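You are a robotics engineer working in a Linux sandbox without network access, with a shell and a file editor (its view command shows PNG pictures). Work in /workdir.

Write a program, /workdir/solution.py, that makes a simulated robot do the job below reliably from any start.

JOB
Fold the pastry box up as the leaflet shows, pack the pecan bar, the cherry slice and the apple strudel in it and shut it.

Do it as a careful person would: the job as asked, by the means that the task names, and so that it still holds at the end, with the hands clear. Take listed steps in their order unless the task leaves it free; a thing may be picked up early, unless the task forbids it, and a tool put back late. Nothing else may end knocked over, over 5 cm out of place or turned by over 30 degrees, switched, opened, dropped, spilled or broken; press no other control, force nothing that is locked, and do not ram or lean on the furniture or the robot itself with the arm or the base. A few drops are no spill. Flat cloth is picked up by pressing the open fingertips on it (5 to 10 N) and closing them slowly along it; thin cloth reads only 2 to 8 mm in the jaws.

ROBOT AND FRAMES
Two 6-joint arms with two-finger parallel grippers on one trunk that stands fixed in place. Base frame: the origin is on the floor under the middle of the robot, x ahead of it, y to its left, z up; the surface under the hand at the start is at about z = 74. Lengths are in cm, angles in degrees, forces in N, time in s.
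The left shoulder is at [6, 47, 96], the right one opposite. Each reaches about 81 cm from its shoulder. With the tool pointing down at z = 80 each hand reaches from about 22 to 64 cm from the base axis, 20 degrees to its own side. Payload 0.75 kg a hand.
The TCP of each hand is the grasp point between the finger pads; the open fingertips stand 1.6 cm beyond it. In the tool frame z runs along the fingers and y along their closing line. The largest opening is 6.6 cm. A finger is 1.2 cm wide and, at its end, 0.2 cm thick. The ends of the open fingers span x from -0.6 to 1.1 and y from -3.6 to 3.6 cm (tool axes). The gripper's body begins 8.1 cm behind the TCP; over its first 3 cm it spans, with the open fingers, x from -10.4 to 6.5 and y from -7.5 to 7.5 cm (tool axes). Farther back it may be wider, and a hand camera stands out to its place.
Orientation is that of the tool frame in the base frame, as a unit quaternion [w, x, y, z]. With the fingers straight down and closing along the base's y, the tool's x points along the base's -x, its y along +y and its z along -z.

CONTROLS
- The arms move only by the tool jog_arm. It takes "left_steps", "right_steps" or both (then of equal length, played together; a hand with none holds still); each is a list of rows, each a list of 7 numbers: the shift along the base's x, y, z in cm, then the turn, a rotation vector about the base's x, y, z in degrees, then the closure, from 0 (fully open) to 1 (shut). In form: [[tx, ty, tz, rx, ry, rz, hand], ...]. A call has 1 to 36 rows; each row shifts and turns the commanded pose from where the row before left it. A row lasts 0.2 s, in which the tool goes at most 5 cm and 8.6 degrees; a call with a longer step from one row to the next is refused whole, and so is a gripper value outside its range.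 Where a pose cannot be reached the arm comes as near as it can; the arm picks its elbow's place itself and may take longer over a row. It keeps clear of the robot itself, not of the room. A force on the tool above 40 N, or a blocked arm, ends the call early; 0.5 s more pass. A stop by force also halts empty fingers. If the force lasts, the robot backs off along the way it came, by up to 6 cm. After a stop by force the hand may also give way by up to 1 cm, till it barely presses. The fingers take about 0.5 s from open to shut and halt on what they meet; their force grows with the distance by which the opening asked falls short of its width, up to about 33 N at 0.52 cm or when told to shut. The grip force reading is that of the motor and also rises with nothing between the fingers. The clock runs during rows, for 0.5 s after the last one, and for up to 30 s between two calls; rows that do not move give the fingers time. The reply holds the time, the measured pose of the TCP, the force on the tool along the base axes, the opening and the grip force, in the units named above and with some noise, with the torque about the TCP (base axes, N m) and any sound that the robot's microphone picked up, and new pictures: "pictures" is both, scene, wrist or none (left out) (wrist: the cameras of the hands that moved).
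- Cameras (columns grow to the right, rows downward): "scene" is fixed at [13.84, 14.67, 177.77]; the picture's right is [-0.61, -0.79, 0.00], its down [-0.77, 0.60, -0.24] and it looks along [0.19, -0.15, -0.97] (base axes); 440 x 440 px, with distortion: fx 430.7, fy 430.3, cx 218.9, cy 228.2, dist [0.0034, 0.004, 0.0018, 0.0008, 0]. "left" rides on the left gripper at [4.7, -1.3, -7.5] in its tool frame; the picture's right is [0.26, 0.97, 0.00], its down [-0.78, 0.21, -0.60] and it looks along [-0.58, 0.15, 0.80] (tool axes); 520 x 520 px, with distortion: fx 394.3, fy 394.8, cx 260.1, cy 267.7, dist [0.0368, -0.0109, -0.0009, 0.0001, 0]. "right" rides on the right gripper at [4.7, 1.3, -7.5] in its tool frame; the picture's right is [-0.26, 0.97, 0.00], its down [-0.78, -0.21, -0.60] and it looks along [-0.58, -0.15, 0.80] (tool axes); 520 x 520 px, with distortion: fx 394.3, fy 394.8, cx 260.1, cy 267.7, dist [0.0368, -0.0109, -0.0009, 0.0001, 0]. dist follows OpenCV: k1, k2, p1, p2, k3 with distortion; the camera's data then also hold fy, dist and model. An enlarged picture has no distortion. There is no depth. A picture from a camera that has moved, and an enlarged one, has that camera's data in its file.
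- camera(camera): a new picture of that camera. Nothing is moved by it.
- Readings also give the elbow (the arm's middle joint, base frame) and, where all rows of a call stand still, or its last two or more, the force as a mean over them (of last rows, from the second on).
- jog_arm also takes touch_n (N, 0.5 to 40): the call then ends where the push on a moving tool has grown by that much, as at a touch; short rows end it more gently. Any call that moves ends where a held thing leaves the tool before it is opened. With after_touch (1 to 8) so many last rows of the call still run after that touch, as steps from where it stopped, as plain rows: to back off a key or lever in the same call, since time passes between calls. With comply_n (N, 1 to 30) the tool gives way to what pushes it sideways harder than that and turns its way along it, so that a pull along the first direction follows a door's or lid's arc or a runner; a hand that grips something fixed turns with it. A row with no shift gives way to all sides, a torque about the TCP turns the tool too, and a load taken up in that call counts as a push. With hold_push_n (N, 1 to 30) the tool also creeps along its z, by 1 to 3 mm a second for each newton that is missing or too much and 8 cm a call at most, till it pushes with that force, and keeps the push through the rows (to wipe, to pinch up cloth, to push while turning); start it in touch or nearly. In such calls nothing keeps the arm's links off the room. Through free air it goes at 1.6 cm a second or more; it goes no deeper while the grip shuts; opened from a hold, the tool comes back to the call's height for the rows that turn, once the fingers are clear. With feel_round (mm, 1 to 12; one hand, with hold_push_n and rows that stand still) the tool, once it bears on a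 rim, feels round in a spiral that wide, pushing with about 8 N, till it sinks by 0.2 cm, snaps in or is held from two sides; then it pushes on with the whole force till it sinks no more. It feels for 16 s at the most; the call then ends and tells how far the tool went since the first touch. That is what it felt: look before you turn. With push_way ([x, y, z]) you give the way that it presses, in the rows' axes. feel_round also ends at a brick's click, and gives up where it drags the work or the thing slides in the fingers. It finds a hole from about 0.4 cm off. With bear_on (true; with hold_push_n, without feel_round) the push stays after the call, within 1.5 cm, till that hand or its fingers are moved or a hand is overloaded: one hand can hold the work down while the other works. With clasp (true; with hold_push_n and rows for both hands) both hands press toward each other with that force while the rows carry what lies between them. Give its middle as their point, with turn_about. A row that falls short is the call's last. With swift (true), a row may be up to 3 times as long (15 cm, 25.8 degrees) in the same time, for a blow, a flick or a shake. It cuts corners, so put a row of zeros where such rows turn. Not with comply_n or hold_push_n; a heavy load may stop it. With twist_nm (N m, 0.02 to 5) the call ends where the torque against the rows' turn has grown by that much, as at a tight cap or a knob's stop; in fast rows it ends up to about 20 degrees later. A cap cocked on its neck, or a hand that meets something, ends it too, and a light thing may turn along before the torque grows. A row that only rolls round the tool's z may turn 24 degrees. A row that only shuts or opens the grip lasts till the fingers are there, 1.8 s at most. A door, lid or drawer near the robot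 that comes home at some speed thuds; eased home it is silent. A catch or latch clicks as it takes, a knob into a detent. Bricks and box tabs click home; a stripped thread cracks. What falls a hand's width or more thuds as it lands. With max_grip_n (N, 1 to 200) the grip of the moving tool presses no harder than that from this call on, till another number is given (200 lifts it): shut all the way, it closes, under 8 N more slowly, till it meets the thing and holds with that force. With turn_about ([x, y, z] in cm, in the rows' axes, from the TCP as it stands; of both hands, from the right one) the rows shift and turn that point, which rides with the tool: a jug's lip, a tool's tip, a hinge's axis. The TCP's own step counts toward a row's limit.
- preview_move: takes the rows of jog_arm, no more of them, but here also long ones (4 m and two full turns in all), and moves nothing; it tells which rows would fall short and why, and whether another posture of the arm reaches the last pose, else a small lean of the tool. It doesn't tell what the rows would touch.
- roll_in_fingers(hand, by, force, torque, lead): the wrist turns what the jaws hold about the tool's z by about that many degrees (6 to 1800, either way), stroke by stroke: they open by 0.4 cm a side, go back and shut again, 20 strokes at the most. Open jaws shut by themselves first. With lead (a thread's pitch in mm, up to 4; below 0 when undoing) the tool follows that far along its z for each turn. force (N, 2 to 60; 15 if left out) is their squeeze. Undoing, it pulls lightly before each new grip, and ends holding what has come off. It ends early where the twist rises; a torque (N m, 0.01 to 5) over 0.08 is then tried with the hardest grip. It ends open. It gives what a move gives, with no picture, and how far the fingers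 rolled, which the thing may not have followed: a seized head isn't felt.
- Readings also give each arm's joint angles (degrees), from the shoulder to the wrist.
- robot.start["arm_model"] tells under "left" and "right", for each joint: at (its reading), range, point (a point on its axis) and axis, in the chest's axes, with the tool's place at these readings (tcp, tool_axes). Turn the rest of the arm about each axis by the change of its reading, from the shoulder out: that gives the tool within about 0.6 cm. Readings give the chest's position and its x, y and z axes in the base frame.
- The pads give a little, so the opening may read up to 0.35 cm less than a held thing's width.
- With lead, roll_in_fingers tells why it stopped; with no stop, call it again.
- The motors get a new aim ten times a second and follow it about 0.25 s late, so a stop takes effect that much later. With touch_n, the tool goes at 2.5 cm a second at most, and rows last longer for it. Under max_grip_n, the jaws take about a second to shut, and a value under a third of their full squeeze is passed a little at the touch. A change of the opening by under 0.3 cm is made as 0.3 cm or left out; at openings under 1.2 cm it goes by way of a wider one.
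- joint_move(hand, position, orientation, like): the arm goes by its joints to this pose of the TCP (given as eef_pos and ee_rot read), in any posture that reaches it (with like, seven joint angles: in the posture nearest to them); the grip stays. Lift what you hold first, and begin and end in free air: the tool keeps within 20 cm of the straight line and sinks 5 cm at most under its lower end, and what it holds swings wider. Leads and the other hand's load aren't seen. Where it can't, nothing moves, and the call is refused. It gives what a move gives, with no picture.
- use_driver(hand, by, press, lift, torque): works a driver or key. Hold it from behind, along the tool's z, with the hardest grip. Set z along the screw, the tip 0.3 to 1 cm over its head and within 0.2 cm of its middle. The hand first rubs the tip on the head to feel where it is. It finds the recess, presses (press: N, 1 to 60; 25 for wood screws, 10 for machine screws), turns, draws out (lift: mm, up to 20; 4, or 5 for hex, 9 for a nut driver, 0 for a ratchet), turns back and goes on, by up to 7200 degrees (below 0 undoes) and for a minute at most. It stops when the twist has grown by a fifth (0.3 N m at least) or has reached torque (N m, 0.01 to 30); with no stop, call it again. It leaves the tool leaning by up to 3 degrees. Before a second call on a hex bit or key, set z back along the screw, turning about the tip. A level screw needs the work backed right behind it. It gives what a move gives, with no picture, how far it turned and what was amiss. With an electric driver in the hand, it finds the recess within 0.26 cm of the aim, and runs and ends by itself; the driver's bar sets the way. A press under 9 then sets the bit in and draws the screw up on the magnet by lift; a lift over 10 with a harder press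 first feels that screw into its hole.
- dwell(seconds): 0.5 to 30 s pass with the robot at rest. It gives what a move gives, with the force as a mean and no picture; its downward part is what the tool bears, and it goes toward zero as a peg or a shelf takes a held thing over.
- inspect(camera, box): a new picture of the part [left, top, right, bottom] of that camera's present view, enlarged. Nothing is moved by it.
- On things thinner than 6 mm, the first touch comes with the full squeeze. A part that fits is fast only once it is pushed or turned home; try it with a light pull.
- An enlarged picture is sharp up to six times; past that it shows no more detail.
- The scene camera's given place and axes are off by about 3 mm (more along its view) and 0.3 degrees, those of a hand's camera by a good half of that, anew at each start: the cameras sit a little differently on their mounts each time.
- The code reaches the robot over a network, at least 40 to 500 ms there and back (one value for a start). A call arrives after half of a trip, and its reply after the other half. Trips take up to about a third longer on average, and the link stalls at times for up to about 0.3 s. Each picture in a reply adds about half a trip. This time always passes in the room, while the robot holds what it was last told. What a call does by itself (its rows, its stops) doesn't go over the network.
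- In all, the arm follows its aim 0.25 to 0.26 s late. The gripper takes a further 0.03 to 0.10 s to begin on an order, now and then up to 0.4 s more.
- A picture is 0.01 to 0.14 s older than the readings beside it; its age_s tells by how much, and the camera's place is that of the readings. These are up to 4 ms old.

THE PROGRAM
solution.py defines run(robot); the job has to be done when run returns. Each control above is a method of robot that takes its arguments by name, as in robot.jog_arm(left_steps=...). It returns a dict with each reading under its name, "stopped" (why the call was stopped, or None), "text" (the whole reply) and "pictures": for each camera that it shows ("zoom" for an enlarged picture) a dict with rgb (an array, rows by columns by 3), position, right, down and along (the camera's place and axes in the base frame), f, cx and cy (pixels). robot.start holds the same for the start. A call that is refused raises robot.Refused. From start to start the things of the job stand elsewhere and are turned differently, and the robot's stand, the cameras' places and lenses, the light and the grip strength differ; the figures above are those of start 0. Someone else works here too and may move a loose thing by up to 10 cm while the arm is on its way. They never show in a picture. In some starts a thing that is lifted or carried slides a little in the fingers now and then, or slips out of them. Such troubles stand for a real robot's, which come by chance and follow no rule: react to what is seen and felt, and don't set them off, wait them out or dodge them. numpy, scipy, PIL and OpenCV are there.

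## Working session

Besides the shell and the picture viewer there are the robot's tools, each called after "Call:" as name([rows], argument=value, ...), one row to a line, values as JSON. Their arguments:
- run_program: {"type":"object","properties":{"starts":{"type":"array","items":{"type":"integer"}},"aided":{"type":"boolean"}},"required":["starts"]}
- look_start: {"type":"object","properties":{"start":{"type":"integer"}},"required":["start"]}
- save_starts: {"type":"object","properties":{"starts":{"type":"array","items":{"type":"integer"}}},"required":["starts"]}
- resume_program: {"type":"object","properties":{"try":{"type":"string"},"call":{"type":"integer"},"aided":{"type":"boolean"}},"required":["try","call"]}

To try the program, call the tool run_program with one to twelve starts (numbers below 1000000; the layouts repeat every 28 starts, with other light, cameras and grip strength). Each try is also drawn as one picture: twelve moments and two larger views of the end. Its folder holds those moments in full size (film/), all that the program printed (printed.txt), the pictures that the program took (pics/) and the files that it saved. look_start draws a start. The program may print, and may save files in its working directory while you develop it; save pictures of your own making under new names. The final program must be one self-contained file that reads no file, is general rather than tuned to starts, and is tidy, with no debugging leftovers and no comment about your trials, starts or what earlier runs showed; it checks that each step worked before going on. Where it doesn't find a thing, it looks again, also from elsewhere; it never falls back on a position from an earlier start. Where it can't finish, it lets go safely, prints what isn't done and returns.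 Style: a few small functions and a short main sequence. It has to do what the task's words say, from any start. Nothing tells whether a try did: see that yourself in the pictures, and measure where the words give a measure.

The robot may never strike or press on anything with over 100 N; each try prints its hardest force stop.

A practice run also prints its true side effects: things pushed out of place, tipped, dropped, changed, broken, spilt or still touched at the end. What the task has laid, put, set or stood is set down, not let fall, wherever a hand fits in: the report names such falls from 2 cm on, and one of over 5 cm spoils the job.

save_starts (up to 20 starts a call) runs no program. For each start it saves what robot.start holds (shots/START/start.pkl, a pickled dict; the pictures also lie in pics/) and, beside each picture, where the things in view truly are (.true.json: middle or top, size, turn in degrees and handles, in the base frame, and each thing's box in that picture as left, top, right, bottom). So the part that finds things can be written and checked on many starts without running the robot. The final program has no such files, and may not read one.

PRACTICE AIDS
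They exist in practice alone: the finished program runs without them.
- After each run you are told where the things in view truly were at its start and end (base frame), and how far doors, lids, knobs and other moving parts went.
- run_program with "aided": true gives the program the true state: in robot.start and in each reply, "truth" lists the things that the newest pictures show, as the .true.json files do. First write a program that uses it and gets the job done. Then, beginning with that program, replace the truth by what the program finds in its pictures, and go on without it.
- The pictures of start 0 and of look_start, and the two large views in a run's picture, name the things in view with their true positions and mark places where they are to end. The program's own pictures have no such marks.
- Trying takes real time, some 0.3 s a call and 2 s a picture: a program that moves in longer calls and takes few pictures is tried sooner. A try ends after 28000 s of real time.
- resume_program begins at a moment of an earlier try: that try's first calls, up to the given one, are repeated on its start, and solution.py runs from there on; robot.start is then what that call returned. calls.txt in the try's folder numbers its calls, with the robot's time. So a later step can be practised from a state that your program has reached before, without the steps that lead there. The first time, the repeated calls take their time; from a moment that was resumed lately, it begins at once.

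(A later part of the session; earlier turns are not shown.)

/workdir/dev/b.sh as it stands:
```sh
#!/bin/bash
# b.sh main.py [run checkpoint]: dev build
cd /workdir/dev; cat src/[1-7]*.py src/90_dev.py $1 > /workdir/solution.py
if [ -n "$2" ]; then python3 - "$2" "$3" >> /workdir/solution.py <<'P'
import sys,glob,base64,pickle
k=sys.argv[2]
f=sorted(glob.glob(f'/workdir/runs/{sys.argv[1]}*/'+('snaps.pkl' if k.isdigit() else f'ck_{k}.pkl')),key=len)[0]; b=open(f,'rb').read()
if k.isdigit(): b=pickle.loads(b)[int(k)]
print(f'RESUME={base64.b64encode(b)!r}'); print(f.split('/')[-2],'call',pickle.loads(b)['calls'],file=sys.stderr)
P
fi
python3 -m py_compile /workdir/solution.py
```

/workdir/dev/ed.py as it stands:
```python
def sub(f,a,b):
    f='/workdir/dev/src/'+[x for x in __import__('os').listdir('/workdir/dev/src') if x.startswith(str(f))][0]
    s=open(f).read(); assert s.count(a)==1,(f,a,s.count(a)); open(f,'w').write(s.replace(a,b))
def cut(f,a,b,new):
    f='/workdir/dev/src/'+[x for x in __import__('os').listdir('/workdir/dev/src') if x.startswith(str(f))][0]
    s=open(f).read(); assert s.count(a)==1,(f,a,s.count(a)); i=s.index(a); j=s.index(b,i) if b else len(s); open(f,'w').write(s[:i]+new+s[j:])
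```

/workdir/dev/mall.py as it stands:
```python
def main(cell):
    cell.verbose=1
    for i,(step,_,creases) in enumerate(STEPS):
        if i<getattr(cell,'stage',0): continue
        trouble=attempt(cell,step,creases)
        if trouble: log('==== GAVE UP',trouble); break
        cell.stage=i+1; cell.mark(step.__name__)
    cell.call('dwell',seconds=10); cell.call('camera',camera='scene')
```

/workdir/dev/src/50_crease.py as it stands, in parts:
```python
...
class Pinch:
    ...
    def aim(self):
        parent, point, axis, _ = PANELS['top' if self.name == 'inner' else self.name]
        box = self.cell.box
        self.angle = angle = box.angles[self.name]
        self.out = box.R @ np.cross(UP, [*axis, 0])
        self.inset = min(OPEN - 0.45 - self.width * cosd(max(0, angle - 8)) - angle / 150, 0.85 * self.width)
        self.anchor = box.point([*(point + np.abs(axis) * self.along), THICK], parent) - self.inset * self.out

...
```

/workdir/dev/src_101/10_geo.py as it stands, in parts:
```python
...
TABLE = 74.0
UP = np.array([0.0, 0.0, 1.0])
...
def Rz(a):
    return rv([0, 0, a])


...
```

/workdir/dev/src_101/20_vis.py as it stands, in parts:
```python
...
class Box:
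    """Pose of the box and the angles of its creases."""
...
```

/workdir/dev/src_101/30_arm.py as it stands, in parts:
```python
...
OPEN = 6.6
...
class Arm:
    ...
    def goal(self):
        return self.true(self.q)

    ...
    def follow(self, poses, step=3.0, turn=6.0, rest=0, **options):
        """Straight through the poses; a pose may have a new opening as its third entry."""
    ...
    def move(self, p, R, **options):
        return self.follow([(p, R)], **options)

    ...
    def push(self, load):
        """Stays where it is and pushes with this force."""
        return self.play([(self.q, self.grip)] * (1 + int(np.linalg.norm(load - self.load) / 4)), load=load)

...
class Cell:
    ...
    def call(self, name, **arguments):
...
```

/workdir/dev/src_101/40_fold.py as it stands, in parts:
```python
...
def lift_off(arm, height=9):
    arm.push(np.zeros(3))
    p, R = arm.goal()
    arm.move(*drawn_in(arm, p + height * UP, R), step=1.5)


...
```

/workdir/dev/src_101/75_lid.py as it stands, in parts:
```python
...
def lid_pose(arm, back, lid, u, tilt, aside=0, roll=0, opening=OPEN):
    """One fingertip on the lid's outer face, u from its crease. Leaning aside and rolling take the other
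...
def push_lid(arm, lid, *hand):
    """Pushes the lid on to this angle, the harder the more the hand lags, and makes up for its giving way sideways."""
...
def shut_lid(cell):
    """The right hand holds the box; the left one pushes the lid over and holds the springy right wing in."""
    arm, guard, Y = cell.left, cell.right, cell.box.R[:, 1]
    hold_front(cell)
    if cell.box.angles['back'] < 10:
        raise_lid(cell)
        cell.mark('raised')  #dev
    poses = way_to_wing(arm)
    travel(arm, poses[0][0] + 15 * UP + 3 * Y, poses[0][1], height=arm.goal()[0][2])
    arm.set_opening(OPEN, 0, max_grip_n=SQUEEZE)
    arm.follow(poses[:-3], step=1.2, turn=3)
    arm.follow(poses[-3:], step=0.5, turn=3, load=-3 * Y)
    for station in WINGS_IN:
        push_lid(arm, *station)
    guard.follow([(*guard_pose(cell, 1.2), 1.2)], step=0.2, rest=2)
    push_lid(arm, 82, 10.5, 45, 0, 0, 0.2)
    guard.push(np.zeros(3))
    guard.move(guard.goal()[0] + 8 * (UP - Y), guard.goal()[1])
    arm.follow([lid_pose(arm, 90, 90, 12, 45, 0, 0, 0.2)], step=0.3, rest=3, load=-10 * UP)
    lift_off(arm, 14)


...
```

```bash
cd /workdir/runs; awk '/^def main/{f=1} f{print}' 107_start115/solution.py | cut -c1-200 | head -40;  awk '/^def main/{f=1} f{print}' 106_start115/solution.py | cut -c1-200 | head -20; ls 104_start115 105_start115; sed -n 940,960p 101_start115/calls.txt; awk '/==== pack_pastries/{f=1} f{print}' 102_start115/log.txt | cut -c1-170 | tail -42
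```

```text
def main(cell):
    cell.verbose=1
    cell.call('camera',camera='scene'); cell.call('camera',camera='right')
    cell.box=Box([40.7,2.3,TABLE],Rz(9))
    arm,guard,Y=cell.left,cell.right,cell.box.R[:,1]
    guard.grip=1-1.2/OPEN; guard.load=-18*UP; guard.sent=guard.aim(guard.q); guard.guessed=False
    arm.grip=1-0.2/OPEN; arm.load=-3*UP; arm.sent=arm.aim(arm.q); arm.guessed=False
    guard.push(-5*UP)
    p,R=guard.goal()
    for d in (0.5,1,1.5,2):
        guard.move(p-d*Y,R,step=0.3)
    guard.move(p-2.5*Y+UP,R,step=0.3,load=np.zeros(3))
    cell.call('camera',camera='right')
    guard.move(guard.goal()[0] + 6 * (UP - Y), guard.goal()[1])
    cell.call('camera',camera='right'); cell.call('camera',camera='scene')
def main(cell):
    cell.verbose=1
    cell.call('camera',camera='scene'); cell.call('camera',camera='right')
    cell.box=Box([40.7,2.3,TABLE],Rz(9))
    guard,Y=cell.right,cell.box.R[:,1]
    guard.grip=1-1.2/OPEN; guard.load=-18*UP; guard.sent=guard.aim(guard.q); guard.guessed=False
    guard.push(np.zeros(3))
    cell.call('inspect',camera='right',box=[130,70,370,310])
    guard.move(guard.goal()[0] + 8 * (UP - Y), guard.goal()[1])
    cell.call('camera',camera='right'); cell.call('camera',camera='scene')
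104_start115:
calls.txt
film
film.png
pics
printed.txt
solution.py

105_start115:
calls.txt
film
film.png
pics
printed.txt
solution.py
940 1861.0 s jog_arm
941 1864.0 s jog_arm
942 1868.1 s jog_arm
943 1869.5 s jog_arm
944 1870.5 s jog_arm
945 1871.7 s jog_arm
946 1872.7 s jog_arm
947 1873.9 s jog_arm
948 1875.9 s jog_arm
949 1878.1 s jog_arm
950 1880.5 s jog_arm
951 1882.2 s jog_arm
952 1884.5 s jog_arm
953 1886.3 s jog_arm
954 1887.8 s jog_arm
955 1890.6 s jog_arm
956 1892.0 s jog_arm
957 1894.8 s jog_arm
958 1899.4 s jog_arm
959 1905.6 s jog_arm
960 1907.4 s jog_arm
846l 6.6,35.6,17.9 e-0.4,-0.6,-0.1 F10,3,-3 w4.02/0   
847l 7.1,36.4,17.9 e-0.0,0.2,-0.1 F10,2,-3 w4.02/0   
848l 7.0,36.4,18.0 e-0.1,0.2,-0.1 F-5,-1,1 w6.59/0   
849l 7.3,13.8,12.9 e0.2,6.5,4.2 F-8,4,2 w6.59/0  lid=6.6 
850l 7.8,8.5,8.5 e0.7,1.0,0.0 F-9,7,3 w6.59/0  back=90.7 lid=12.6 
851l 6.5,6.6,8.9 e0.7,0.8,0.1 F-8,8,2 w5.11/1  lid=13.7 RW=92.0 
852l 6.4,5.9,8.4 e0.8,1.1,0.1 F-12,11,4 w5.15/2  lid=23.4 
853l 6.4,5.8,8.3 e0.9,1.0,-0.0 F16,-3,1 w5.15/1  lid=25.9 RW=92.6 
854l 6.3,5.7,8.2 e0.9,0.9,-0.1 F20,-5,2 w5.15/2  lid=27.6 RW=93.9 
855l 6.2,5.6,8.1 e0.7,0.9,-0.2 F4,6,1 w5.11/1  lid=29.0 RW=96.3 
856l 6.0,5.4,7.9 e0.4,0.7,-0.4 F-6,12,5 w5.15/2  lid=32.8 RBE=95.0 RW=100.8 
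857l 6.1,5.1,7.5 e0.3,1.0,-0.5 F-16,14,3 w5.23/5  lid=39.0 RBE=98.5 RW=97.3 
858l 6.6,4.7,7.2 e0.7,1.4,-0.3 F-10,11,5 w5.19/3  back=91.2 lid=48.1 RBE=103.8 RW=85.6 
859l 7.1,3.9,7.1 e0.7,1.2,-0.5 F15,-4,-2 w5.85/0  lid=60.6 RBE=105.4 RW=86.8 
860l 6.5,2.5,7.3 e0.3,0.5,-0.5 F10,-5,-3 w4.95/0  lid=69.2 RBE=104.0 
861l 5.7,1.2,7.4 e0.9,0.9,-0.0 F7,0,-0 w2.38/1  lid=72.3 flap=94.2 RBE=103.2 
862r -0.1,-7.9,5.2 e-0.1,0.0,-0.2 F-4,-3,14 w1.01/0  front=89.9 top=90.5 inner=90.1 lid=71.7 flap=109.7 LFE=89.9 RFE=89.9 
863l 5.3,-0.4,6.8 e1.5,1.2,0.4 F-3,7,7 w0.20/0  front=89.5 lid=78.9 flap=122.9 LFE=89.6 RFE=89.6 RBE=102.2 
864l 4.7,-0.3,6.8 e1.7,1.2,0.4 F7,-1,3 w0.16/0  back=90.7 lid=79.2 RBE=94.8 
865l 4.6,-0.3,6.8 e1.7,1.3,0.4 F8,-1,4 w0.20/0  RBE=93.9 
866l 4.6,-0.3,6.8 e1.7,1.3,0.4 F13,-3,7 w0.20/0  lid=79.8 
867l 4.6,-0.2,6.7 e1.6,1.3,0.3 F6,1,8 w0.20/0  back=89.3 lid=81.5 
868r -0.1,-7.9,5.2 e-0.1,0.0,-0.2 F-8,-6,3 w1.01/0  front=89.4 back=88.4 lid=82.7 flap=122.2 
869r 0.2,-15.8,13.3 e0.2,0.1,-0.1 F9,5,-5 w1.25/0  top=89.5 inner=89.6 back=90.7 lid=85.2 flap=93.9 LW=87.4 @41.9,1.2,-1 
870l 3.7,-3.1,4.9 e-0.2,-0.0,-0.3 F-1,1,9 w0.20/0  lid=91.6 right=89.5 
871l 3.7,-3.1,4.9 e-0.2,-0.0,-0.2 F-3,3,2 w0.20/0   
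872l 3.8,-3.1,18.8 e-0.1,-0.0,-0.3 F1,-1,-6 w0.20/0   
873r -12.8,-35.7,26.3 e-0.0,0.3,-0.1 F7,4,1 w1.25/0   
874l -5.0,12.9,26.7 e-0.1,-0.0,-0.3 F10,-8,1 w0.20/0  left=89.5 
875l -5.1,12.9,26.7 e-0.1,0.0,-0.3 F12,-12,3 w6.55/0   
   look FAILED 0.34 [42, 90, 83, 67]
877l -6.0,9.5,26.4 e-0.2,-0.1,-0.2 F-9,10,-5 w6.55/0   
878   look64 q=0.55 136 [31, 101, 120, 112] step [ 0.1  0.1 -1.8  0.4  0.3 -0. ] err [-0.3 -0.  -1.1] back=88±1(91) lid=90±1(92) flap=90±5(94) LW=89±1(88) RW=90±5(88)
879l -5.0,12.9,26.7 e0.0,0.1,-0.3 F11,-10,2 w6.55/0   
880   look65 q=0.53 103 [103, 92, 97, 100] step [ 0.   0.1  0.6 -0.1 -0.2 -0. ] err [-0.2 -0.1 -0.7] flap=90±5(94) LW=89±1(88) RW=88±5(88)
881l -13.1,32.5,26.5 e-0.0,-0.0,0.1 F6,-4,3 w6.55/0   
882r -6.5,-8.7,25.2 e-0.3,0.1,-0.4 F-8,-11,-5 w1.25/0   
883r -6.4,-8.6,25.3 e-0.2,0.2,-0.3 F-9,-12,-5 w6.59/0   
884   look66 q=0.60 220 [173, 196, 217, 215] step [-0.1 -0.   0.6  0.2 -0.1 -0. ] err [-0.1 -0.2 -0.2] LW=91±1(88) RW=88±5(88)
885r -11.5,-34.9,26.3 e-0.1,0.4,-0.1 F7,3,3 w6.59/0   
==== shut_box call 885 t=1759.8 front=89.4 top=89.5 inner=89.6 back=90.6 lid=91.6 flap=93.6 left=89.5 LFE=89.6 LBE=93.9 LW=87.6 right=89.5 RFE=89.6 RBE=93.7 RW=87.6 @41.9
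==== end call 887 t 1770.6 front=89.4 top=89.5 inner=89.6 back=90.6 lid=91.6 flap=93.6 left=89.5 LFE=89.6 LBE=93.9 LW=87.6 right=89.5 RFE=89.6 RBE=93.7 RW=87.6 @41.9,1.2,
```

```bash
cd /workdir/runs; for d in 097* 100* 102*; do [ -f $d/log.txt ] || continue; echo "## $d"; awk '/==== pack_pastries/{f=1} f{print}' $d/log.txt | awk '/^[0-9]+r .* w(0\.[6-9]|1\.[0-4])/&&!g{g=1} g{print; if (/^[0-9]+r/) n++; if (n==3) exit}' | sed -E 's/ (LFE|RFE|LBE|RBE|left|right|LW|RW|front)=[0-9.]+//g' | cut -c1-110; done 2>/dev/null | head -150
```

```text
## 097_start29
1007r -0.0,-8.4,5.1 e-0.0,-0.3,-0.4 F-0,-2,15 w0.99/0  lid=72.2 
1008l 4.3,-1.2,6.3 e0.4,0.3,-0.1 F-5,7,5 w0.11/0  lid=81.2 flap=96.0 @40.9,6.2,11 
1009r 0.1,-8.4,5.1 e0.1,-0.4,-0.3 F-4,-3,0 w1.18/0  flap=97.8 
1010r 0.1,-16.0,13.0 e0.1,0.0,-0.4 F11,3,-4 w1.22/0  flap=95.6 
## 097_start32
846r 0.1,-8.3,5.3 e0.1,-0.2,-0.2 F-3,-4,16 w1.06/0  lid=73.1 flap=96.5 
847l 4.1,-0.9,6.4 e0.2,0.6,-0.0 F-9,7,5 w0.18/0  lid=80.7 flap=97.5 
848r 0.2,-8.2,5.4 e0.2,-0.1,-0.0 F2,0,1 w1.22/0  flap=101.6 
849r 0.2,-16.1,13.2 e0.2,-0.0,-0.3 F8,6,-4 w1.25/0  flap=95.5 
## 097_start35
## 097_start40
939r 0.0,-8.9,4.2 e0.0,-0.8,-1.2 F-8,-14,16 w1.05/2  lid=75.0 
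940l 4.8,-0.2,7.3 e0.9,1.3,0.8 F-5,8,14 w0.17/0  lid=75.9 flap=91.3 
941l 4.8,-0.2,7.3 e1.2,1.3,0.8 F8,4,8 w0.17/0  
942l 4.8,-0.2,7.3 e1.5,1.3,0.8 F8,2,7 w0.17/0   
943l 4.8,-0.2,7.3 e1.7,1.4,0.8 F11,1,7 w0.18/0  
944l 4.7,-0.2,7.3 e1.8,1.4,0.9 F13,0,9 w0.20/0  
==== TROUBLE 944 the lid is stuck Traceback (most recent call last):|  File "solution.py", line 1641, in attem
945l 4.5,-0.3,7.3 e1.6,1.3,0.9 F10,-0,1 w0.20/0  
946l 4.4,-0.4,7.4 e1.5,1.1,1.0 F6,1,1 w1.67/0  
947l 2.9,1.9,9.9 e-0.0,-0.1,-0.1 F10,-4,-6 w1.69/0  lid=66.4 
948l 2.8,2.0,12.6 e-0.0,0.0,0.0 F1,-1,-5 w1.69/0  lid=63.9 
949l -14.9,23.4,27.0 e0.1,0.2,0.6 F7,-2,1 w1.69/0  back=51.5 
950r 0.1,-8.5,4.4 e0.1,-0.4,-1.0 F-2,-4,-1 w1.08/0  back=51.0 @41.3,9.9,-7 
951r 0.1,-8.3,4.5 e0.1,-0.2,-0.9 F2,0,-3 w2.58/0   
## 097_start45
910r 0.2,-7.9,5.4 e0.2,0.1,-0.0 F2,0,14 w1.03/0  top=87.6 inner=91.5 lid=71.8 flap=105.3 
911l 4.6,-1.1,6.7 e0.7,0.5,0.2 F-5,9,8 w0.22/1  lid=80.3 flap=119.7 
912r 0.2,-7.9,5.5 e0.2,0.1,0.0 F0,-1,0 w1.04/0  flap=122.6 
913r 0.4,-15.9,13.3 e0.4,0.1,-0.2 F6,5,-4 w1.21/0  lid=82.6 flap=95.2 
## 097_start47
889r 0.1,-8.1,5.2 e0.1,0.0,-0.2 F-4,-8,19 w1.04/0  lid=73.6 flap=102.6 
890l 4.6,-0.5,6.5 e0.7,1.1,0.1 F-2,4,6 w0.26/0  lid=81.1 flap=109.9 
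891r 0.1,-7.9,5.3 e0.1,0.1,-0.1 F-4,-6,4 w1.14/0  flap=119.3 
892r 0.2,-15.9,13.3 e0.3,0.2,-0.1 F5,7,-4 w1.22/0  lid=83.3 flap=94.9 
## 097_start49
822r -0.0,-8.2,5.1 e-0.0,-0.1,-0.3 F-5,-2,14 w1.09/0  lid=75.0 flap=105.1 
823l 5.3,-0.4,6.4 e1.6,1.1,-0.1 F-7,10,8 w0.20/1  lid=81.3 flap=115.8 
824r -0.1,-8.2,5.1 e-0.0,-0.1,-0.3 F-7,-6,1 w1.12/0  flap=121.1 
825r 0.1,-15.9,13.3 e0.1,0.1,-0.2 F7,4,-6 w1.22/0  lid=83.4 flap=94.9 
## 097_start50
956r 0.1,-8.4,4.9 e0.1,-0.3,-0.5 F-2,-1,15 w0.95/0  flap=91.9 
957l 4.1,-1.1,6.6 e0.2,0.4,0.2 F-6,5,6 w0.20/0  lid=80.5 flap=95.8 
958r 0.1,-8.3,5.1 e0.1,-0.2,-0.3 F-0,-1,-0 w1.18/0  flap=100.2 
959r 0.0,-16.1,13.0 e0.0,-0.0,-0.5 F8,6,-3 w1.20/0  flap=95.6 
## 097_start51
## 097_start53
948r 0.2,-8.4,5.3 e0.2,-0.3,-0.1 F-4,-4,15 w1.02/0  flap=97.3 
949l 4.4,-1.3,6.1 e0.5,0.2,-0.3 F-5,6,4 w0.21/0  lid=83.6 flap=96.9 
950r 0.2,-8.4,5.4 e0.2,-0.3,-0.1 F-6,-6,2 w1.11/0  flap=99.4 
951r 0.3,-16.3,13.1 e0.3,-0.2,-0.3 F7,5,-4 w1.20/0  flap=94.7 
## 097_start54
870r -0.2,-8.5,5.2 e-0.2,-0.4,-0.2 F-3,-4,13 w1.02/0  lid=69.3 flap=92.5 
871l 4.3,-1.2,7.3 e0.3,0.3,0.9 F-3,7,3 w0.19/0  lid=76.0 flap=103.1 @41.7,2.4,-1 
872l 4.1,-1.5,7.2 e0.2,0.1,0.8 F-0,2,4 w0.19/0  lid=77.2 flap=103.5 
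873l 4.0,-1.4,6.8 e0.1,0.1,0.3 F-3,2,4 w0.17/0  back=90.1 lid=80.5 flap=104.5 
874r -0.0,-8.3,5.4 e-0.0,-0.3,0.0 F-3,-3,-2 w1.15/0  lid=81.0 flap=112.8 
875r -0.1,-16.3,13.6 e-0.1,-0.2,0.2 F8,4,-5 w1.20/0  back=90.7 lid=81.3 flap=95.5 
## 097_start55
935r -0.3,-9.3,4.0 e-0.2,-1.1,-1.4 F-3,-5,7 w1.22/0  lid=73.5 
936l 4.9,-1.0,7.3 e0.9,0.6,0.8 F-6,11,10 w0.17/0  lid=76.0 @42.4,2.6,-3 
937l 4.7,-0.9,7.3 e1.1,0.7,0.8 F12,-6,2 w0.14/0  
938l 4.6,-0.8,7.3 e1.1,0.7,0.8 F13,-6,4 w0.17/0  
939l 4.6,-0.9,7.3 e1.2,0.7,0.8 F10,-4,7 w0.17/0  
940l 4.6,-0.8,7.2 e1.2,0.8,0.8 F11,-3,8 w0.17/0  back=90.0 lid=77.0 flap=91.5 
==== TROUBLE 940 the lid is stuck Traceback (most recent call last):|  File "solution.py", line 1641, in attem
941l 4.5,-0.8,7.3 e1.2,0.8,0.8 F7,-2,-2 w0.17/0   
942l 4.2,-1.0,7.4 e0.8,0.5,0.9 F5,-2,-2 w1.65/0  back=90.7 lid=76.2 flap=92.1 
943l 3.0,1.9,10.1 e-0.3,-0.0,0.1 F10,-7,-6 w1.68/0  back=82.3 lid=63.8 
944l 3.1,1.9,12.8 e-0.2,-0.1,0.3 F1,-1,-4 w1.68/0  back=81.5 lid=62.9 
945l -11.5,31.7,26.5 e-0.2,0.1,0.1 F6,-3,1 w1.68/0  back=51.4 
946r -0.1,-8.3,4.6 e-0.1,-0.2,-0.9 F0,0,-6 w1.22/0  back=50.9 
947r -0.1,-8.3,4.7 e-0.1,-0.2,-0.8 F3,1,-6 w2.73/0   
## 100_start103
833r 0.0,-7.9,5.3 e-0.0,-0.0,-0.1 F-1,-2,16 w0.95/0  top=88.5 lid=70.0 flap=101.1 
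834l 4.6,-0.4,6.4 e0.7,1.1,0.0 F-4,5,6 w0.22/0  lid=80.6 flap=120.9 
835r 0.0,-7.9,5.3 e0.0,0.0,-0.1 F-1,-4,1 w1.00/0  flap=122.0 
836r -0.1,-15.8,13.5 e-0.1,0.1,0.1 F6,5,-4 w1.16/0  top=87.4 inner=91.7 lid=82.9 flap=94.9 @40.8,7.8,-9 
## 100_start69
929r 0.1,-8.0,5.3 e0.1,-0.1,-0.2 F-6,-10,19 w1.00/0  flap=102.0 
930l 4.7,-0.4,6.5 e0.8,1.1,0.1 F1,3,7 w0.20/0  lid=81.5 flap=107.9 
931r 0.2,-7.9,5.3 e0.2,-0.0,-0.1 F-5,-11,8 w1.08/0  flap=114.0 
932r 0.4,-15.6,13.5 e0.4,0.2,0.0 F5,6,-5 w1.20/0  lid=83.6 flap=94.7 
## 100_start75
923r 0.1,-7.9,5.3 e0.1,-0.0,-0.1 F-5,-10,19 w1.02/0  lid=71.8 flap=104.4 
924l 4.7,-0.4,6.6 e0.8,1.2,0.1 F1,3,5 w0.20/0  lid=78.5 flap=113.6 
925r 0.2,-7.8,5.4 e0.2,0.1,0.0 F-3,-5,3 w1.15/0  lid=78.8 flap=119.5 
926r 0.0,-15.7,13.4 e0.0,0.2,-0.0 F5,7,-5 w1.20/0  lid=80.6 flap=95.8 
## 100_start85
1030r -0.1,-8.1,5.3 e-0.1,-0.2,-0.1 F-6,-4,16 w0.97/0  lid=75.2 flap=101.4 
1031l 4.8,-0.8,6.5 e0.9,0.7,0.0 F-5,10,7 w0.24/0  lid=81.6 flap=106.9 
1032r 0.0,-8.1,5.3 e0.0,-0.2,-0.1 F1,-1,-0 w1.06/0  flap=112.7 
1033r 0.0,-15.9,13.1 e0.1,-0.0,-0.3 F9,3,-4 w1.15/0  lid=82.6 flap=95.1 
## 100_start86
891r 0.1,-8.1,5.2 e0.1,-0.2,-0.2 F-3,-4,15 w1.08/0  flap=104.2 
892l 4.6,-0.7,6.7 e0.7,0.8,0.3 F-5,8,6 w0.34/0  lid=79.8 flap=110.6 
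893r 0.1,-8.0,5.2 e0.1,-0.1,-0.2 F-7,-6,1 w1.17/0  flap=115.3 
894r 0.2,-15.7,13.3 e0.2,0.1,-0.2 F9,4,-4 w1.23/0  lid=80.5 flap=95.6 
## 100_start87
877r -0.0,-8.2,5.0 e-0.0,-0.3,-0.4 F-1,-0,11 w0.96/0  top=88.6 inner=91.7 lid=72.5 flap=109.6 
878l 5.2,-0.6,6.7 e1.3,1.0,0.2 F-8,11,8 w0.30/0  lid=79.3 flap=122.5 
879r 0.1,-8.3,5.1 e0.1,-0.4,-0.4 F-5,-7,-1 w1.03/0  inner=90.7 back=90.6 flap=122.8 
880r -0.0,-15.9,13.3 e-0.0,-0.1,-0.1 F7,5,-5 w1.15/0  lid=81.1 flap=95.5 @41.4,1.7,-2 
## 100_start88
889r 0.0,-8.3,5.2 e0.0,-0.4,-0.3 F-2,-4,14 w0.97/0  flap=97.1 
890l 4.2,-1.2,6.3 e0.3,0.3,-0.1 F-8,7,5 w0.25/0  lid=82.3 
891r 0.2,-8.2,5.3 e0.1,-0.4,-0.1 F-1,-2,-1 w1.12/0  flap=104.2 
892r -0.0,-16.0,13.4 e-0.0,-0.1,-0.0 F8,5,-5 w1.15/0  flap=95.1 
## 100_start89
965r -0.1,-7.9,5.2 e-0.1,-0.0,-0.2 F-1,-1,13 w0.95/0  top=86.8 lid=72.1 flap=105.1 
966l 4.6,-0.9,6.9 e0.7,0.7,0.4 F-6,9,6 w0.29/0  lid=79.6 flap=115.6 
967l 4.6,-1.0,6.7 e0.7,0.5,0.3 F8,-3,3 w0.29/0  lid=80.4 flap=118.0 
968r -0.1,-7.9,5.3 e-0.1,0.0,-0.2 F-3,-4,-1 w1.04/0  back=90.1 lid=81.5 flap=120.6 
969r -0.1,-15.8,13.4 e-0.1,0.0,0.0 F7,4,-4 w1.16/0  top=85.7 back=90.7 flap=95.4 
## 100_start90
968r 0.3,-8.2,5.5 e0.3,-0.3,0.0 F-7,-8,19 w1.01/0  lid=71.2 flap=101.5 
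969l 4.7,-0.6,6.6 e0.8,0.9,0.2 F-7,9,6 w0.25/0  lid=79.6 flap=113.4 
970r 0.3,-8.1,5.5 e0.3,-0.2,0.1 F-1,-4,4 w1.12/0  flap=118.1 
971r 0.0,-15.8,13.5 e0.0,0.0,0.1 F7,4,-5 w1.20/0  lid=81.2 flap=95.7 
## 100_start91
923r 0.1,-8.3,5.0 e0.1,-0.4,-0.4 F1,1,10 w1.08/0  lid=73.3 flap=105.3 
924l 4.9,-0.6,6.6 e0.9,1.0,0.2 F-7,9,7 w0.12/0  lid=80.6 flap=115.7 
925r 0.1,-8.3,5.0 e0.1,-0.4,-0.4 F-1,-2,-2 w1.15/0  flap=118.6 
926r -0.1,-15.9,13.3 e-0.1,-0.0,-0.1 F8,5,-4 w1.24/0  lid=82.2 flap=95.4 
## 100_start96
944r -0.2,-7.8,5.3 e-0.2,0.0,-0.1 F-5,-6,18 w0.97/0  lid=74.3 flap=103.0 
945l 4.4,-0.9,6.7 e0.5,0.6,0.3 F3,2,5 w0.20/0  lid=80.8 flap=110.0 
946r -0.2,-7.8,5.3 e-0.2,0.1,-0.1 F-6,-7,4 w1.07/0  flap=116.7 
947r 0.1,-15.7,13.2 e0.1,0.2,-0.2 F7,8,-5 w1.17/0  lid=82.3 flap=95.2 
## 100_start97
911r 0.2,-8.0,5.3 e0.2,-0.1,-0.2 F-3,-3,12 w0.99/0  lid=71.3 flap=101.7 
912l 4.7,-0.4,6.4 e0.8,1.1,-0.0 F-5,6,6 w0.27/0  lid=81.2 flap=118.2 
913r 0.2,-8.0,5.3 e0.2,-0.1,-0.1 F1,-1,-1 w1.07/0  flap=121.3 
914r 0.1,-15.8,13.9 e0.1,0.0,0.5 F6,6,-4 w1.22/0  lid=82.6 flap=95.2 
## 102_start113
1015r -0.3,-8.1,5.2 e-0.3,-0.2,-0.2 F-3,-7,16 w0.96/0  lid=69.7 flap=101.6 
1016l 4.9,0.1,6.4 e0.9,1.6,0.0 F-3,7,7 w0.15/0  lid=79.2 flap=118.6 
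1017r -0.2,-7.9,5.2 e-0.2,-0.1,-0.2 F-4,-10,3 w1.07/0  flap=122.6 
1018r -0.1,-15.7,13.2 e-0.1,0.2,-0.2 F5,6,-5 w1.18/0  lid=81.8 flap=95.6 @36.6,5.4,-15 
## 102_start115
862r -0.1,-7.9,5.2 e-0.1,0.0,-0.2 F-4,-3,14 w1.01/0  top=90.5 inner=90.1 lid=71.7 flap=109.7 
863l 5.3,-0.4,6.8 e1.5,1.2,0.4 F-3,7,7 w0.20/0  lid=78.9 flap=122.9 
864l 4.7,-0.3,6.8 e1.7,1.2,0.4 F7,-1,3 w0.16/0  back=90.7 lid=79.2 
865l 4.6,-0.3,6.8 e1.7,1.3,0.4 F8,-1,4 w0.20/0  
866l 4.6,-0.3,6.8 e1.7,1.3,0.4 F13,-3,7 w0.20/0  lid=79.8 
867l 4.6,-0.2,6.7 e1.6,1.3,0.3 F6,1,8 w0.20/0  back=89.3 lid=81.5 
868r -0.1,-7.9,5.2 e-0.1,0.0,-0.2 F-8,-6,3 w1.01/0  back=88.4 lid=82.7 flap=122.2 
869r 0.2,-15.8,13.3 e0.2,0.1,-0.1 F9,5,-5 w1.25/0  top=89.5 inner=89.6 back=90.7 lid=85.2 flap=93.9 @41.9,1.2,
## 102_start117
```

```bash
cd /workdir/dev; python3 - <<'E'
from ed import *
cut(75,"    push_lid(arm, 82, 10.5","    lift_off(arm, 14)",'''    push_lid(arm, 81, 10.2, 45, 0, 0, 0.2)
    p, R = guard.goal()
    guard.push(np.zeros(3))
    guard.move(p + 1.5 * (UP - Y), R, step=0.3)
    arm.follow([lid_pose(arm, 90, 90, 12, 45, 0, 0, 0.2)], step=0.3, rest=3, load=-10 * UP)
    guard.move(p + 8 * (UP - Y), R, step=0.7)  # only now, for a box that is not held down may cling to the fingertip
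    arm.push(-12 * UP)
''')
E
cat > mp.py <<'E'
def main(cell):
    cell.verbose=1
    cell.call('camera',camera='scene'); cell.call('camera',camera='right')
    cell.box=Box([40.7,2.3,TABLE],Rz(9))
    arm,guard,Y=cell.left,cell.right,cell.box.R[:,1]
    guard.grip=1-1.2/OPEN; guard.load=-18*UP; guard.sent=guard.aim(guard.q); guard.guessed=False
    arm.grip=1-0.2/OPEN; arm.load=-3*UP; arm.sent=arm.aim(arm.q); arm.guessed=False
    p, R = guard.goal()
    guard.push(np.zeros(3))
    guard.move(p + 1.5 * (UP - Y), R, step=0.3)
    arm.follow([lid_pose(arm, 90, 90, 12, 45, 0, 0, 0.2)], step=0.3, rest=3, load=-10 * UP)
    cell.call('camera',camera='right')
    for d in (2.5,3.5,5,8): guard.move(p + d * (UP - Y), R, step=0.7)
    arm.push(-12 * UP)
    lift_off(arm, 14)
    cell.call('camera',camera='scene')
E
./b.sh mp.py
```

```text
(no output)
```

Call:
resume_program(try="101_start115", call=952, aided=true)

```text
start 115: the program ran to its end; ended at 1905 s after 14 calls; force stops 0; side effects: none; picture: runs/113_start115/film.png
truly, at the start (base frame, cm): pastry box middle [40.9, 9.1, 74.1], turned -43.0 degrees; pecan bar middle [57.4, -26.8, 75.6], turned -139.0 degrees; pastry box inside top [41.0, 9.2, 74.3], turned -43.0 degrees; cherry slice middle [51.9, -31.7, 75.5], turned -139.0 degrees; apple strudel middle [46.3, -36.6, 75.8], turned -141.0 degrees; pastry box front wall middle [33.3, 1.0, 74.1], turned to -0.0 degrees (shut 90.0, open 0.0); pastry box wall top middle [31.5, -0.9, 74.1], turned to -0.0 degrees (shut 90.0, open 0.0); pastry box inner wall middle [29.7, -2.8, 74.1], turned to -0.0 degrees (shut 90.0, open 0.0); pastry box right front ear middle [40.8, -6.5, 74.1], turned to -0.0 degrees (shut 90.0, open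 0.0); pastry box left front ear middle [25.3, 8.1, 74.1], turned to -0.0 degrees (shut 90.0, open 0.0); pastry box right side middle [48.7, 1.8, 74.1], turned to 0.0 degrees (shut 90.0, open 0.0); pastry box left side middle [33.2, 16.4, 74.1], turned to 0.0 degrees (shut 90.0, open 0.0); baking tray middle [51.9, -31.7, 74.5], turned -138.0 degrees; pastry box back wall middle [48.6, 17.2, 74.1], turned to -0.0 degrees (shut 90.0, open 0.0); pastry box right back ear middle [56.3, 9.9, 74.1], turned to 0.0 degrees (shut 90.0, open 0.0); pastry box left back ear middle [40.8, 24.5, 74.1], turned to 0.0 degrees (shut 90.0, open 0.0)
truly, at the end (base frame, cm): pastry box wall top middle [41.9, -6.6, 78.7], turned to 89.0 degrees (shut 90.0, open 0.0); pastry box front wall middle [42.0, -7.0, 76.4], turned to 89.3 degrees (shut 90.0, open 0.0); pastry box inner wall middle [41.9, -6.3, 76.4], turned to 90.1 degrees (shut 90.0, open 0.0); pastry box lid middle [40.6, 2.3, 78.3], turned to 91.6 degrees (shut 90.0, open 0.0); pastry box right lid wing middle [48.5, 3.3, 76.6], turned to 87.6 degrees (shut 90.0, open 0.0); pastry box right side middle [48.9, 3.2, 76.4], turned to 89.5 degrees (shut 90.0, open 0.0); pastry box left lid wing middle [32.7, 0.8, 76.6], turned to 87.6 degrees (shut 90.0, open 0.0); pastry box left side middle [32.3, 0.6, 76.4], turned to 89.5 degrees (shut 90.0, open 0.0); pastry box back wall middle [39.3, 10.6, 76.4], turned to 90.6 degrees (shut 90.0, open 0.0); baking tray middle [51.9, -31.7, 74.5], turned -138.0 degrees; box leaflet middle [83.5, 9.7, 87.3], turned -72.0 degrees
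truly, parts that move: pastry box front wall turns from 90 (shut) to 0 (open) degrees: -0 at the start, -0 to 90.3 on the way, 89.3 at the end; pastry box wall top turns from 90 (shut) to 0 (open) degrees: -0 at the start, -0 to 90.7 on the way, 89 at the end; pastry box inner wall turns from 90 (shut) to 0 (open) degrees: -0 at the start, -0 to 90.1 on the way, 90.1 at the end; pastry box right front ear turns from 90 (shut) to 0 (open) degrees: -0 at the start, -0 to -0 on the way, -0 at the end; pastry box left front ear turns from 90 (shut) to 0 (open) degrees: -0 at the start, -0 to -0 on the way, -0 at the end; pastry box right side turns from 90 (shut) to 0 (open) degrees: 0 at the start, 0 to 89.5 on the way, 89.5 at the end; pastry box left side turns from 90 (shut) to 0 (open) degrees: 0 at the start, 0 to 89.5 on the way, 89.5 at the end; pastry box back wall turns from 90 (shut) to 0 (open) degrees: -0 at the start, -0 to 90.7 on the way, 90.6 at the end
```

```bash
cd /workdir/runs; cut -c1-190 113_start115/log.txt | head -90
```

```text
3r 0.7,-8.3,5.6 e0.0,-0.0,0.1 F-1,-3,0 w1.01/0  front=89.9 top=90.7 back=90.7 lid=80.8 flap=121.8 left=89.3 LW=87.4 right=89.3 RW=87.3 @40.8,2.3,9 
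4r 0.7,-9.4,7.0 e0.0,0.4,0.0 F10,5,-7 w1.21/0  front=89.3 top=89.0 lid=82.4 flap=95.1 
5l 2.8,-3.9,4.6 e-1.0,-0.8,-0.6 F-1,0,10 w0.20/0  lid=91.6 flap=91.6 
7r 0.8,-10.4,8.0 e0.2,0.3,0.1 F11,5,-6 w1.21/0   
8r 0.8,-11.4,9.0 e0.1,0.3,0.0 F11,4,-6 w1.21/0   
9r 0.8,-12.9,10.6 e0.1,0.3,0.2 F10,4,-6 w1.21/0   
10r 0.8,-15.9,13.6 e0.1,0.4,0.1 F10,4,-4 w1.21/0   
11l 2.8,-3.9,4.6 e-1.1,-0.8,-0.6 F-3,4,13 w0.20/0   
12l 2.8,-4.0,4.6 e-1.1,-0.9,-0.5 F-1,1,3 w0.20/0   
13l 2.7,-3.8,18.2 e-1.2,-0.7,-0.9 F0,-0,-5 w0.20/0   
==== end call 14 t 1904.9 front=89.3 top=89.0 inner=90.1 back=90.6 lid=91.6 flap=91.6 left=89.5 LW=87.6 right=89.5 RW=87.6 @40.6,1.9,9
```

```bash
cd /workdir/dev; python3 - <<'E'
from ed import *
sub(75,"    arm.push(-12 * UP)\n","")
E
sed -n 84,106p src/75_lid.py; timeout 550 python3 dry.py 1 4 12 2>&1 | tail -12; ./b.sh mall.py; rm -rf src_114; cp -r src src_114
```

```text
    raise Trouble('the lid is stuck')


def shut_lid(cell):
    """The right hand holds the box; the left one pushes the lid over and holds the springy right wing in."""
    arm, guard, Y = cell.left, cell.right, cell.box.R[:, 1]
    hold_front(cell)
    if cell.box.angles['back'] < 10:
        raise_lid(cell)
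        cell.mark('raised')  #dev
    poses = way_to_wing(arm)
    travel(arm, poses[0][0] + 15 * UP + 3 * Y, poses[0][1], height=arm.goal()[0][2])
    arm.set_opening(OPEN, 0, max_grip_n=SQUEEZE)
    arm.follow(poses[:-3], step=1.2, turn=3)
    arm.follow(poses[-3:], step=0.5, turn=3, load=-3 * Y)
    for station in WINGS_IN:
        push_lid(arm, *station)
    guard.follow([(*guard_pose(cell, 1.2), 1.2)], step=0.2, rest=2)
    push_lid(arm, 81, 10.2, 45, 0, 0, 0.2)
    p, R = guard.goal()
    guard.push(np.zeros(3))
    guard.move(p + 1.5 * (UP - Y), R, step=0.3)
    arm.follow([lid_pose(arm, 90, 90, 12, 45, 0, 0, 0.2)], step=0.3, rest=3, load=-10 * UP)
  File "/workdir/dev/dry.py", line 71, in <module>
    Arm.read,Arm.read_joints=A0['read'],A0['read_joints']; dry(n)
                                                           ~~~^^^
  File "/workdir/dev/dry.py", line 64, in dry
    try: step(c)
         ~~~~^^^
  File "/workdir/dev/src/78_main.py", line 32, in fold_sides
    crease(cell, 'left', 0, 4.5, 134, 70)
    ~~~~~~^^^^^^^^^^^^^^^^^^^^^^^^^^^^^^^
  File "/workdir/dev/src/50_crease.py", line 144, in crease
    angle = pinch.fold(peak, enough, gap, bite)
TypeError: dry.<locals>.fold() takes 4 positional arguments but 5 were given
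```

```bash
cd /workdir/dev; grep -n "def fold" dry.py; sed -i -E 's/def fold\(([a-z]+),([a-z]+),([a-z]+),([a-z]+)\)/def fold(\1,\2,enough,\3,\4)/' dry.py; grep -n "def fold" dry.py; timeout 570 python3 dry.py 1 4 12 2>&1 | tail -12; ./b.sh mall.py
```

```text
40:    def fold(s,peak,gap,bite):
40:    def fold(s,peak,enough,gap,bite):
1 (39,16.0,-11|3.7) (39,10.0,0|5.2) (41,4.5,-1|2.7)  
4 (39,14.5,-11|11.6) (39,10.0,0|14.5) (41,4.0,0|11.5)  
12 (39,19.5,-11|1.6) (39,11.0,0|0.7) (41,9.0,-10|2.4) lee:survey=3.9 lee:creaseright wing=3.7 lee:fold_earinner=5.0 tray:lift_front=0.5 lee:take_pastry=3.5 lee:lay_pastry=3.3 
```

Call:
run_program(starts=[124,125,126,127,128,129,130,131,132,133,134,135], aided=true)

```text
start 124: the program ran to its end; ended at 1600 s after 878 calls; force stops 3, the hardest at 49 N; side effects: none; picture: runs/114_start124/film.png
truly, at the start (base frame, cm): pastry box middle [46.0, 18.5, 74.1], turned -2.0 degrees; pecan bar middle [42.7, -21.4, 75.6], turned 134.0 degrees; pastry box inside top [46.0, 18.6, 74.3], turned -2.0 degrees; cherry slice middle [37.5, -16.1, 75.5], turned 134.0 degrees; apple strudel middle [32.4, -10.8, 75.8], turned 132.0 degrees; pastry box left front ear middle [34.9, 7.5, 74.1], turned to -0.0 degrees (shut 90.0, open 0.0); pastry box left side middle [35.3, 18.9, 74.1], turned to 0.0 degrees (shut 90.0, open 0.0); baking tray middle [37.5, -16.1, 74.5], turned 134.0 degrees; pastry box front wall middle [45.5, 7.3, 74.1], turned to -0.0 degrees (shut 90.0, open 0.0); pastry box wall top middle [45.4, 4.7, 74.1], turned to -0.0 degrees (shut 90.0, open 0.0); pastry box inner wall middle [45.3, 2.2, 74.1], turned to -0.0 degrees (shut 90.0, open 0.0); pastry box left back ear middle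 [35.8, 30.0, 74.1], turned to 0.0 degrees (shut 90.0, open 0.0); pastry box back wall middle [46.4, 29.6, 74.1], turned to -0.0 degrees (shut 90.0, open 0.0); pastry box right front ear middle [56.2, 6.6, 74.1], turned to -0.0 degrees (shut 90.0, open 0.0); pastry box right side middle [56.6, 18.0, 74.1], turned to 0.0 degrees (shut 90.0, open 0.0); pastry box right back ear middle [57.1, 29.1, 74.1], turned to 0.0 degrees (shut 90.0, open 0.0)
truly, at the end (base frame, cm): pastry box inside top [40.2, 7.7, 74.3], turned -7.0 degrees; pastry box back wall middle [41.3, 16.3, 76.4], turned to 90.6 degrees (shut 90.0, open 0.0); baking tray middle [37.5, -16.1, 74.5], turned 134.0 degrees; pastry box left lid wing middle [32.2, 8.7, 76.6], turned to 87.6 degrees (shut 90.0, open 0.0); pastry box left side middle [31.8, 8.6, 76.4], turned to 89.5 degrees (shut 90.0, open 0.0); pastry box lid middle [40.2, 7.9, 78.3], turned to 91.6 degrees (shut 90.0, open 0.0); pastry box wall top middle [39.1, -1.0, 78.7], turned to 86.6 degrees (shut 90.0, open 0.0); pastry box right lid wing middle [48.2, 6.7, 76.6], turned to 87.6 degrees (shut 90.0, open 0.0); pastry box right side middle [48.5, 6.4, 76.4], turned to 89.5 degrees (shut 90.0, open 0.0); pastry box front wall middle [39.1, -1.4, 76.4], turned to 89.4 degrees (shut 90.0, open 0.0); pastry box inner wall middle [39.1, -0.7, 76.5], turned to 92.5 degrees (shut 90.0, open 0.0)
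truly, parts that move: pastry box left front ear turns from 90 (shut) to 0 (open) degrees: -0 at the start, -0.2 to 172 on the way, 89.6 at the end; pastry box left side turns from 90 (shut) to 0 (open) degrees: 0 at the start, 0 to 134.1 on the way, 89.5 at the end; pastry box front wall turns from 90 (shut) to 0 (open) degrees: -0 at the start, -0.2 to 90.7 on the way, 89.4 at the end; pastry box wall top turns from 90 (shut) to 0 (open) degrees: -0 at the start, -0 to 88.1 on the way, 86.6 at the end; pastry box inner wall turns from 90 (shut) to 0 (open) degrees: -0 at the start, -0 to 122.8 on the way, 92.5 at the end; pastry box left back ear turns from 90 (shut) to 0 (open) degrees: 0 at the start, 0 to 172 on the way, 93.1 at the end; pastry box back wall turns from 90 (shut) to 0 (open) degrees: -0 at the start, -1.4 to 90.8 on the way, 90.6 at the end; pastry box right front ear turns from 90 (shut) to 0 (open) degrees: -0 at the start, -1.4 to 172 on the way, 89.6 at the end

start 125: the program ran to its end; ended at 2025 s after 978 calls; force stops 2, the hardest at 48 N; side effects: none; picture: runs/114_start125/film.png
truly, at the start (base frame, cm): pastry box middle [33.3, 20.6, 74.1], turned 25.0 degrees; pecan bar middle [36.5, -9.3, 75.6], turned -120.0 degrees; pastry box inside top [33.2, 20.8, 74.3], turned 25.0 degrees; cherry slice middle [32.9, -15.7, 75.5], turned -120.0 degrees; apple strudel middle [29.3, -22.2, 75.8], turned -122.0 degrees; baking tray middle [32.9, -15.7, 74.5], turned -119.0 degrees; pastry box left front ear middle [28.6, 5.8, 74.1], turned to -0.0 degrees (shut 90.0, open 0.0); pastry box inner wall middle [40.3, 5.9, 74.1], turned to -0.0 degrees (shut 90.0, open 0.0); pastry box right side middle [42.9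, 25.2, 74.1], turned to 0.0 degrees (shut 90.0, open 0.0); pastry box wall top middle [39.2, 8.2, 74.1], turned to -0.0 degrees (shut 90.0, open 0.0); pastry box right front ear middle [47.8, 14.9, 74.1], turned to -0.0 degrees (shut 90.0, open 0.0); pastry box front wall middle [38.1, 10.5, 74.1], turned to -0.0 degrees (shut 90.0, open 0.0); pastry box right back ear middle [38.2, 35.2, 74.1], turned to 0.0 degrees (shut 90.0, open 0.0); pastry box back wall middle [28.5, 30.7, 74.1], turned to -0.0 degrees (shut 90.0, open 0.0); pastry box left side middle [23.7, 16.1, 74.1], turned to 0.0 degrees (shut 90.0, open 0.0); pastry box left back ear middle [18.9, 26.1, 74.1], turned to 0.0 degrees (shut 90.0, open 0.0)
truly, at the end (base frame, cm): pastry box inside top [40.1, 8.5, 74.3], turned -11.0 degrees; baking tray middle [32.9, -15.7, 74.5], turned -119.0 degrees; pastry box back wall middle [41.8, 17.1, 76.4], turned to 90.7 degrees (shut 90.0, open 0.0); pastry box left lid wing middle [32.3, 10.1, 76.6], turned to 87.6 degrees (shut 90.0, open 0.0); pastry box left side middle [31.8, 10.0, 76.4], turned to 89.5 degrees (shut 90.0, open 0.0); pastry box lid middle [40.2, 8.8, 78.3], turned to 91.6 degrees (shut 90.0, open 0.0); pastry box wall top middle [38.5, -0.1, 78.7], turned to 88.7 degrees (shut 90.0, open 0.0); pastry box right lid wing middle [48.0, 7.0, 76.6], turned to 87.6 degrees (shut 90.0, open 0.0); pastry box right side middle [48.4, 6.8, 76.4], turned to 89.5 degrees (shut 90.0, open 0.0); pastry box front wall middle [38.4, -0.4, 76.4], turned to 89.3 degrees (shut 90.0, open 0.0); pastry box inner wall middle [38.5, 0.3, 76.4], turned to 90.4 degrees (shut 90.0, open 0.0)
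truly, parts that move: pastry box left front ear turns from 90 (shut) to 0 (open) degrees: -0 at the start, -0.1 to 172 on the way, 89.6 at the end; pastry box inner wall turns from 90 (shut) to 0 (open) degrees: -0 at the start, -0 to 128.5 on the way, 90.4 at the end; pastry box right side turns from 90 (shut) to 0 (open) degrees: 0 at the start, 0 to 129.6 on the way, 89.5 at the end; pastry box wall top turns from 90 (shut) to 0 (open) degrees: -0 at the start, -0.4 to 89.6 on the way, 88.7 at the end; pastry box right front ear turns from 90 (shut) to 0 (open) degrees: -0 at the start, -1.4 to 172 on the way, 89.6 at the end; pastry box front wall turns from 90 (shut) to 0 (open) degrees: -0 at the start, -0.2 to 94.6 on the way, 89.3 at the end; pastry box right back ear turns from 90 (shut) to 0 (open) degrees: 0 at the start, -1.4 to 172 on the way, 94.9 at the end; pastry box back wall turns from 90 (shut) to 0 (open) degrees: -0 at the start, -1.5 to 91.1 on the way, 90.7 at the end

start 126: the program ran to its end; ended at 1710 s after 863 calls; force stops 0; side effects: none; picture: runs/114_start126/film.png
truly, at the start (base frame, cm): pastry box middle [35.8, 18.8, 74.1], turned -17.0 degrees; pecan bar middle [38.5, -18.7, 75.6], turned -157.0 degrees; pastry box inside top [35.8, 19.0, 74.3], turned -17.0 degrees; cherry slice middle [31.8, -21.7, 75.5], turned -157.0 degrees; apple strudel middle [25.0, -24.7, 75.8], turned -159.0 degrees; baking tray middle [31.8, -21.7, 74.5], turned -156.0 degrees; pastry box front wall middle [32.6, 8.1, 74.1], turned to -0.0 degrees (shut 90.0, open 0.0); pastry box left front ear middle [22.3, 10.9, 74.1], turned to -0.0 degrees (shut 90.0, open 0.0); pastry box wall top middle [31.9, 5.6, 74.1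], turned to -0.0 degrees (shut 90.0, open 0.0); pastry box inner wall middle [31.1, 3.2, 74.1], turned to -0.0 degrees (shut 90.0, open 0.0); pastry box left side middle [25.5, 21.8, 74.1], turned to 0.0 degrees (shut 90.0, open 0.0); pastry box right front ear middle [42.7, 4.8, 74.1], turned to -0.0 degrees (shut 90.0, open 0.0); pastry box right side middle [46.0, 15.8, 74.1], turned to 0.0 degrees (shut 90.0, open 0.0); pastry box back wall middle [38.9, 29.5, 74.1], turned to -0.0 degrees (shut 90.0, open 0.0); pastry box left back ear middle [28.7, 32.5, 74.1], turned to 0.0 degrees (shut 90.0, open 0.0); pastry box right back ear middle [49.1, 26.4, 74.1], turned to 0.0 degrees (shut 90.0, open 0.0)
truly, at the end (base frame, cm): pastry box middle [41.9, 1.8, 74.1], turned 0.0 degrees; pastry box inside top [41.9, 2.0, 74.3], turned 0.0 degrees; baking tray middle [31.7, -21.7, 74.5], turned -156.0 degrees; pastry box back wall middle [41.9, 10.7, 76.4], turned to 90.8 degrees (shut 90.0, open 0.0); pastry box wall top middle [42.0, -6.8, 78.7], turned to 86.3 degrees (shut 90.0, open 0.0); pastry box front wall middle [42.0, -7.2, 76.4], turned to 89.4 degrees (shut 90.0, open 0.0); pastry box inner wall middle [42.0, -6.4, 76.5], turned to 92.8 degrees (shut 90.0, open 0.0); pastry box left lid wing middle [33.9, 2.0, 76.6], turned to 87.6 degrees (shut 90.0, open 0.0); pastry box lid middle [41.9, 2.2, 78.3], turned to 91.5 degrees (shut 90.0, open 0.0); pastry box left side middle [33.5, 1.8, 76.4], turned to 89.6 degrees (shut 90.0, open 0.0)
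truly, parts that move: pastry box front wall turns from 90 (shut) to 0 (open) degrees: -0 at the start, -0.1 to 91.5 on the way, 89.4 at the end; pastry box left front ear turns from 90 (shut) to 0 (open) degrees: -0 at the start, -3 to 172 on the way, 89.6 at the end; pastry box wall top turns from 90 (shut) to 0 (open) degrees: -0 at the start, -0 to 87.8 on the way, 86.3 at the end; pastry box inner wall turns from 90 (shut) to 0 (open) degrees: -0 at the start, -0 to 123.6 on the way, 92.8 at the end; pastry box left side turns from 90 (shut) to 0 (open) degrees: 0 at the start, 0 to 136 on the way, 89.6 at the end; pastry box right front ear turns from 90 (shut) to 0 (open) degrees: -0 at the start, -0 to 172 on the way, 89.6 at the end; pastry box right side turns from 90 (shut) to 0 (open) degrees: 0 at the start, 0 to 129.1 on the way, 89.6 at the end; pastry box back wall turns from 90 (shut) to 0 (open) degrees: -0 at the start, -1.4 to 91.1 on the way, 90.8 at the end

start 127: the program ran to its end; ended at 1894 s after 1024 calls; force stops 3, the hardest at 40 N; side effects: none; picture: runs/114_start127/film.png
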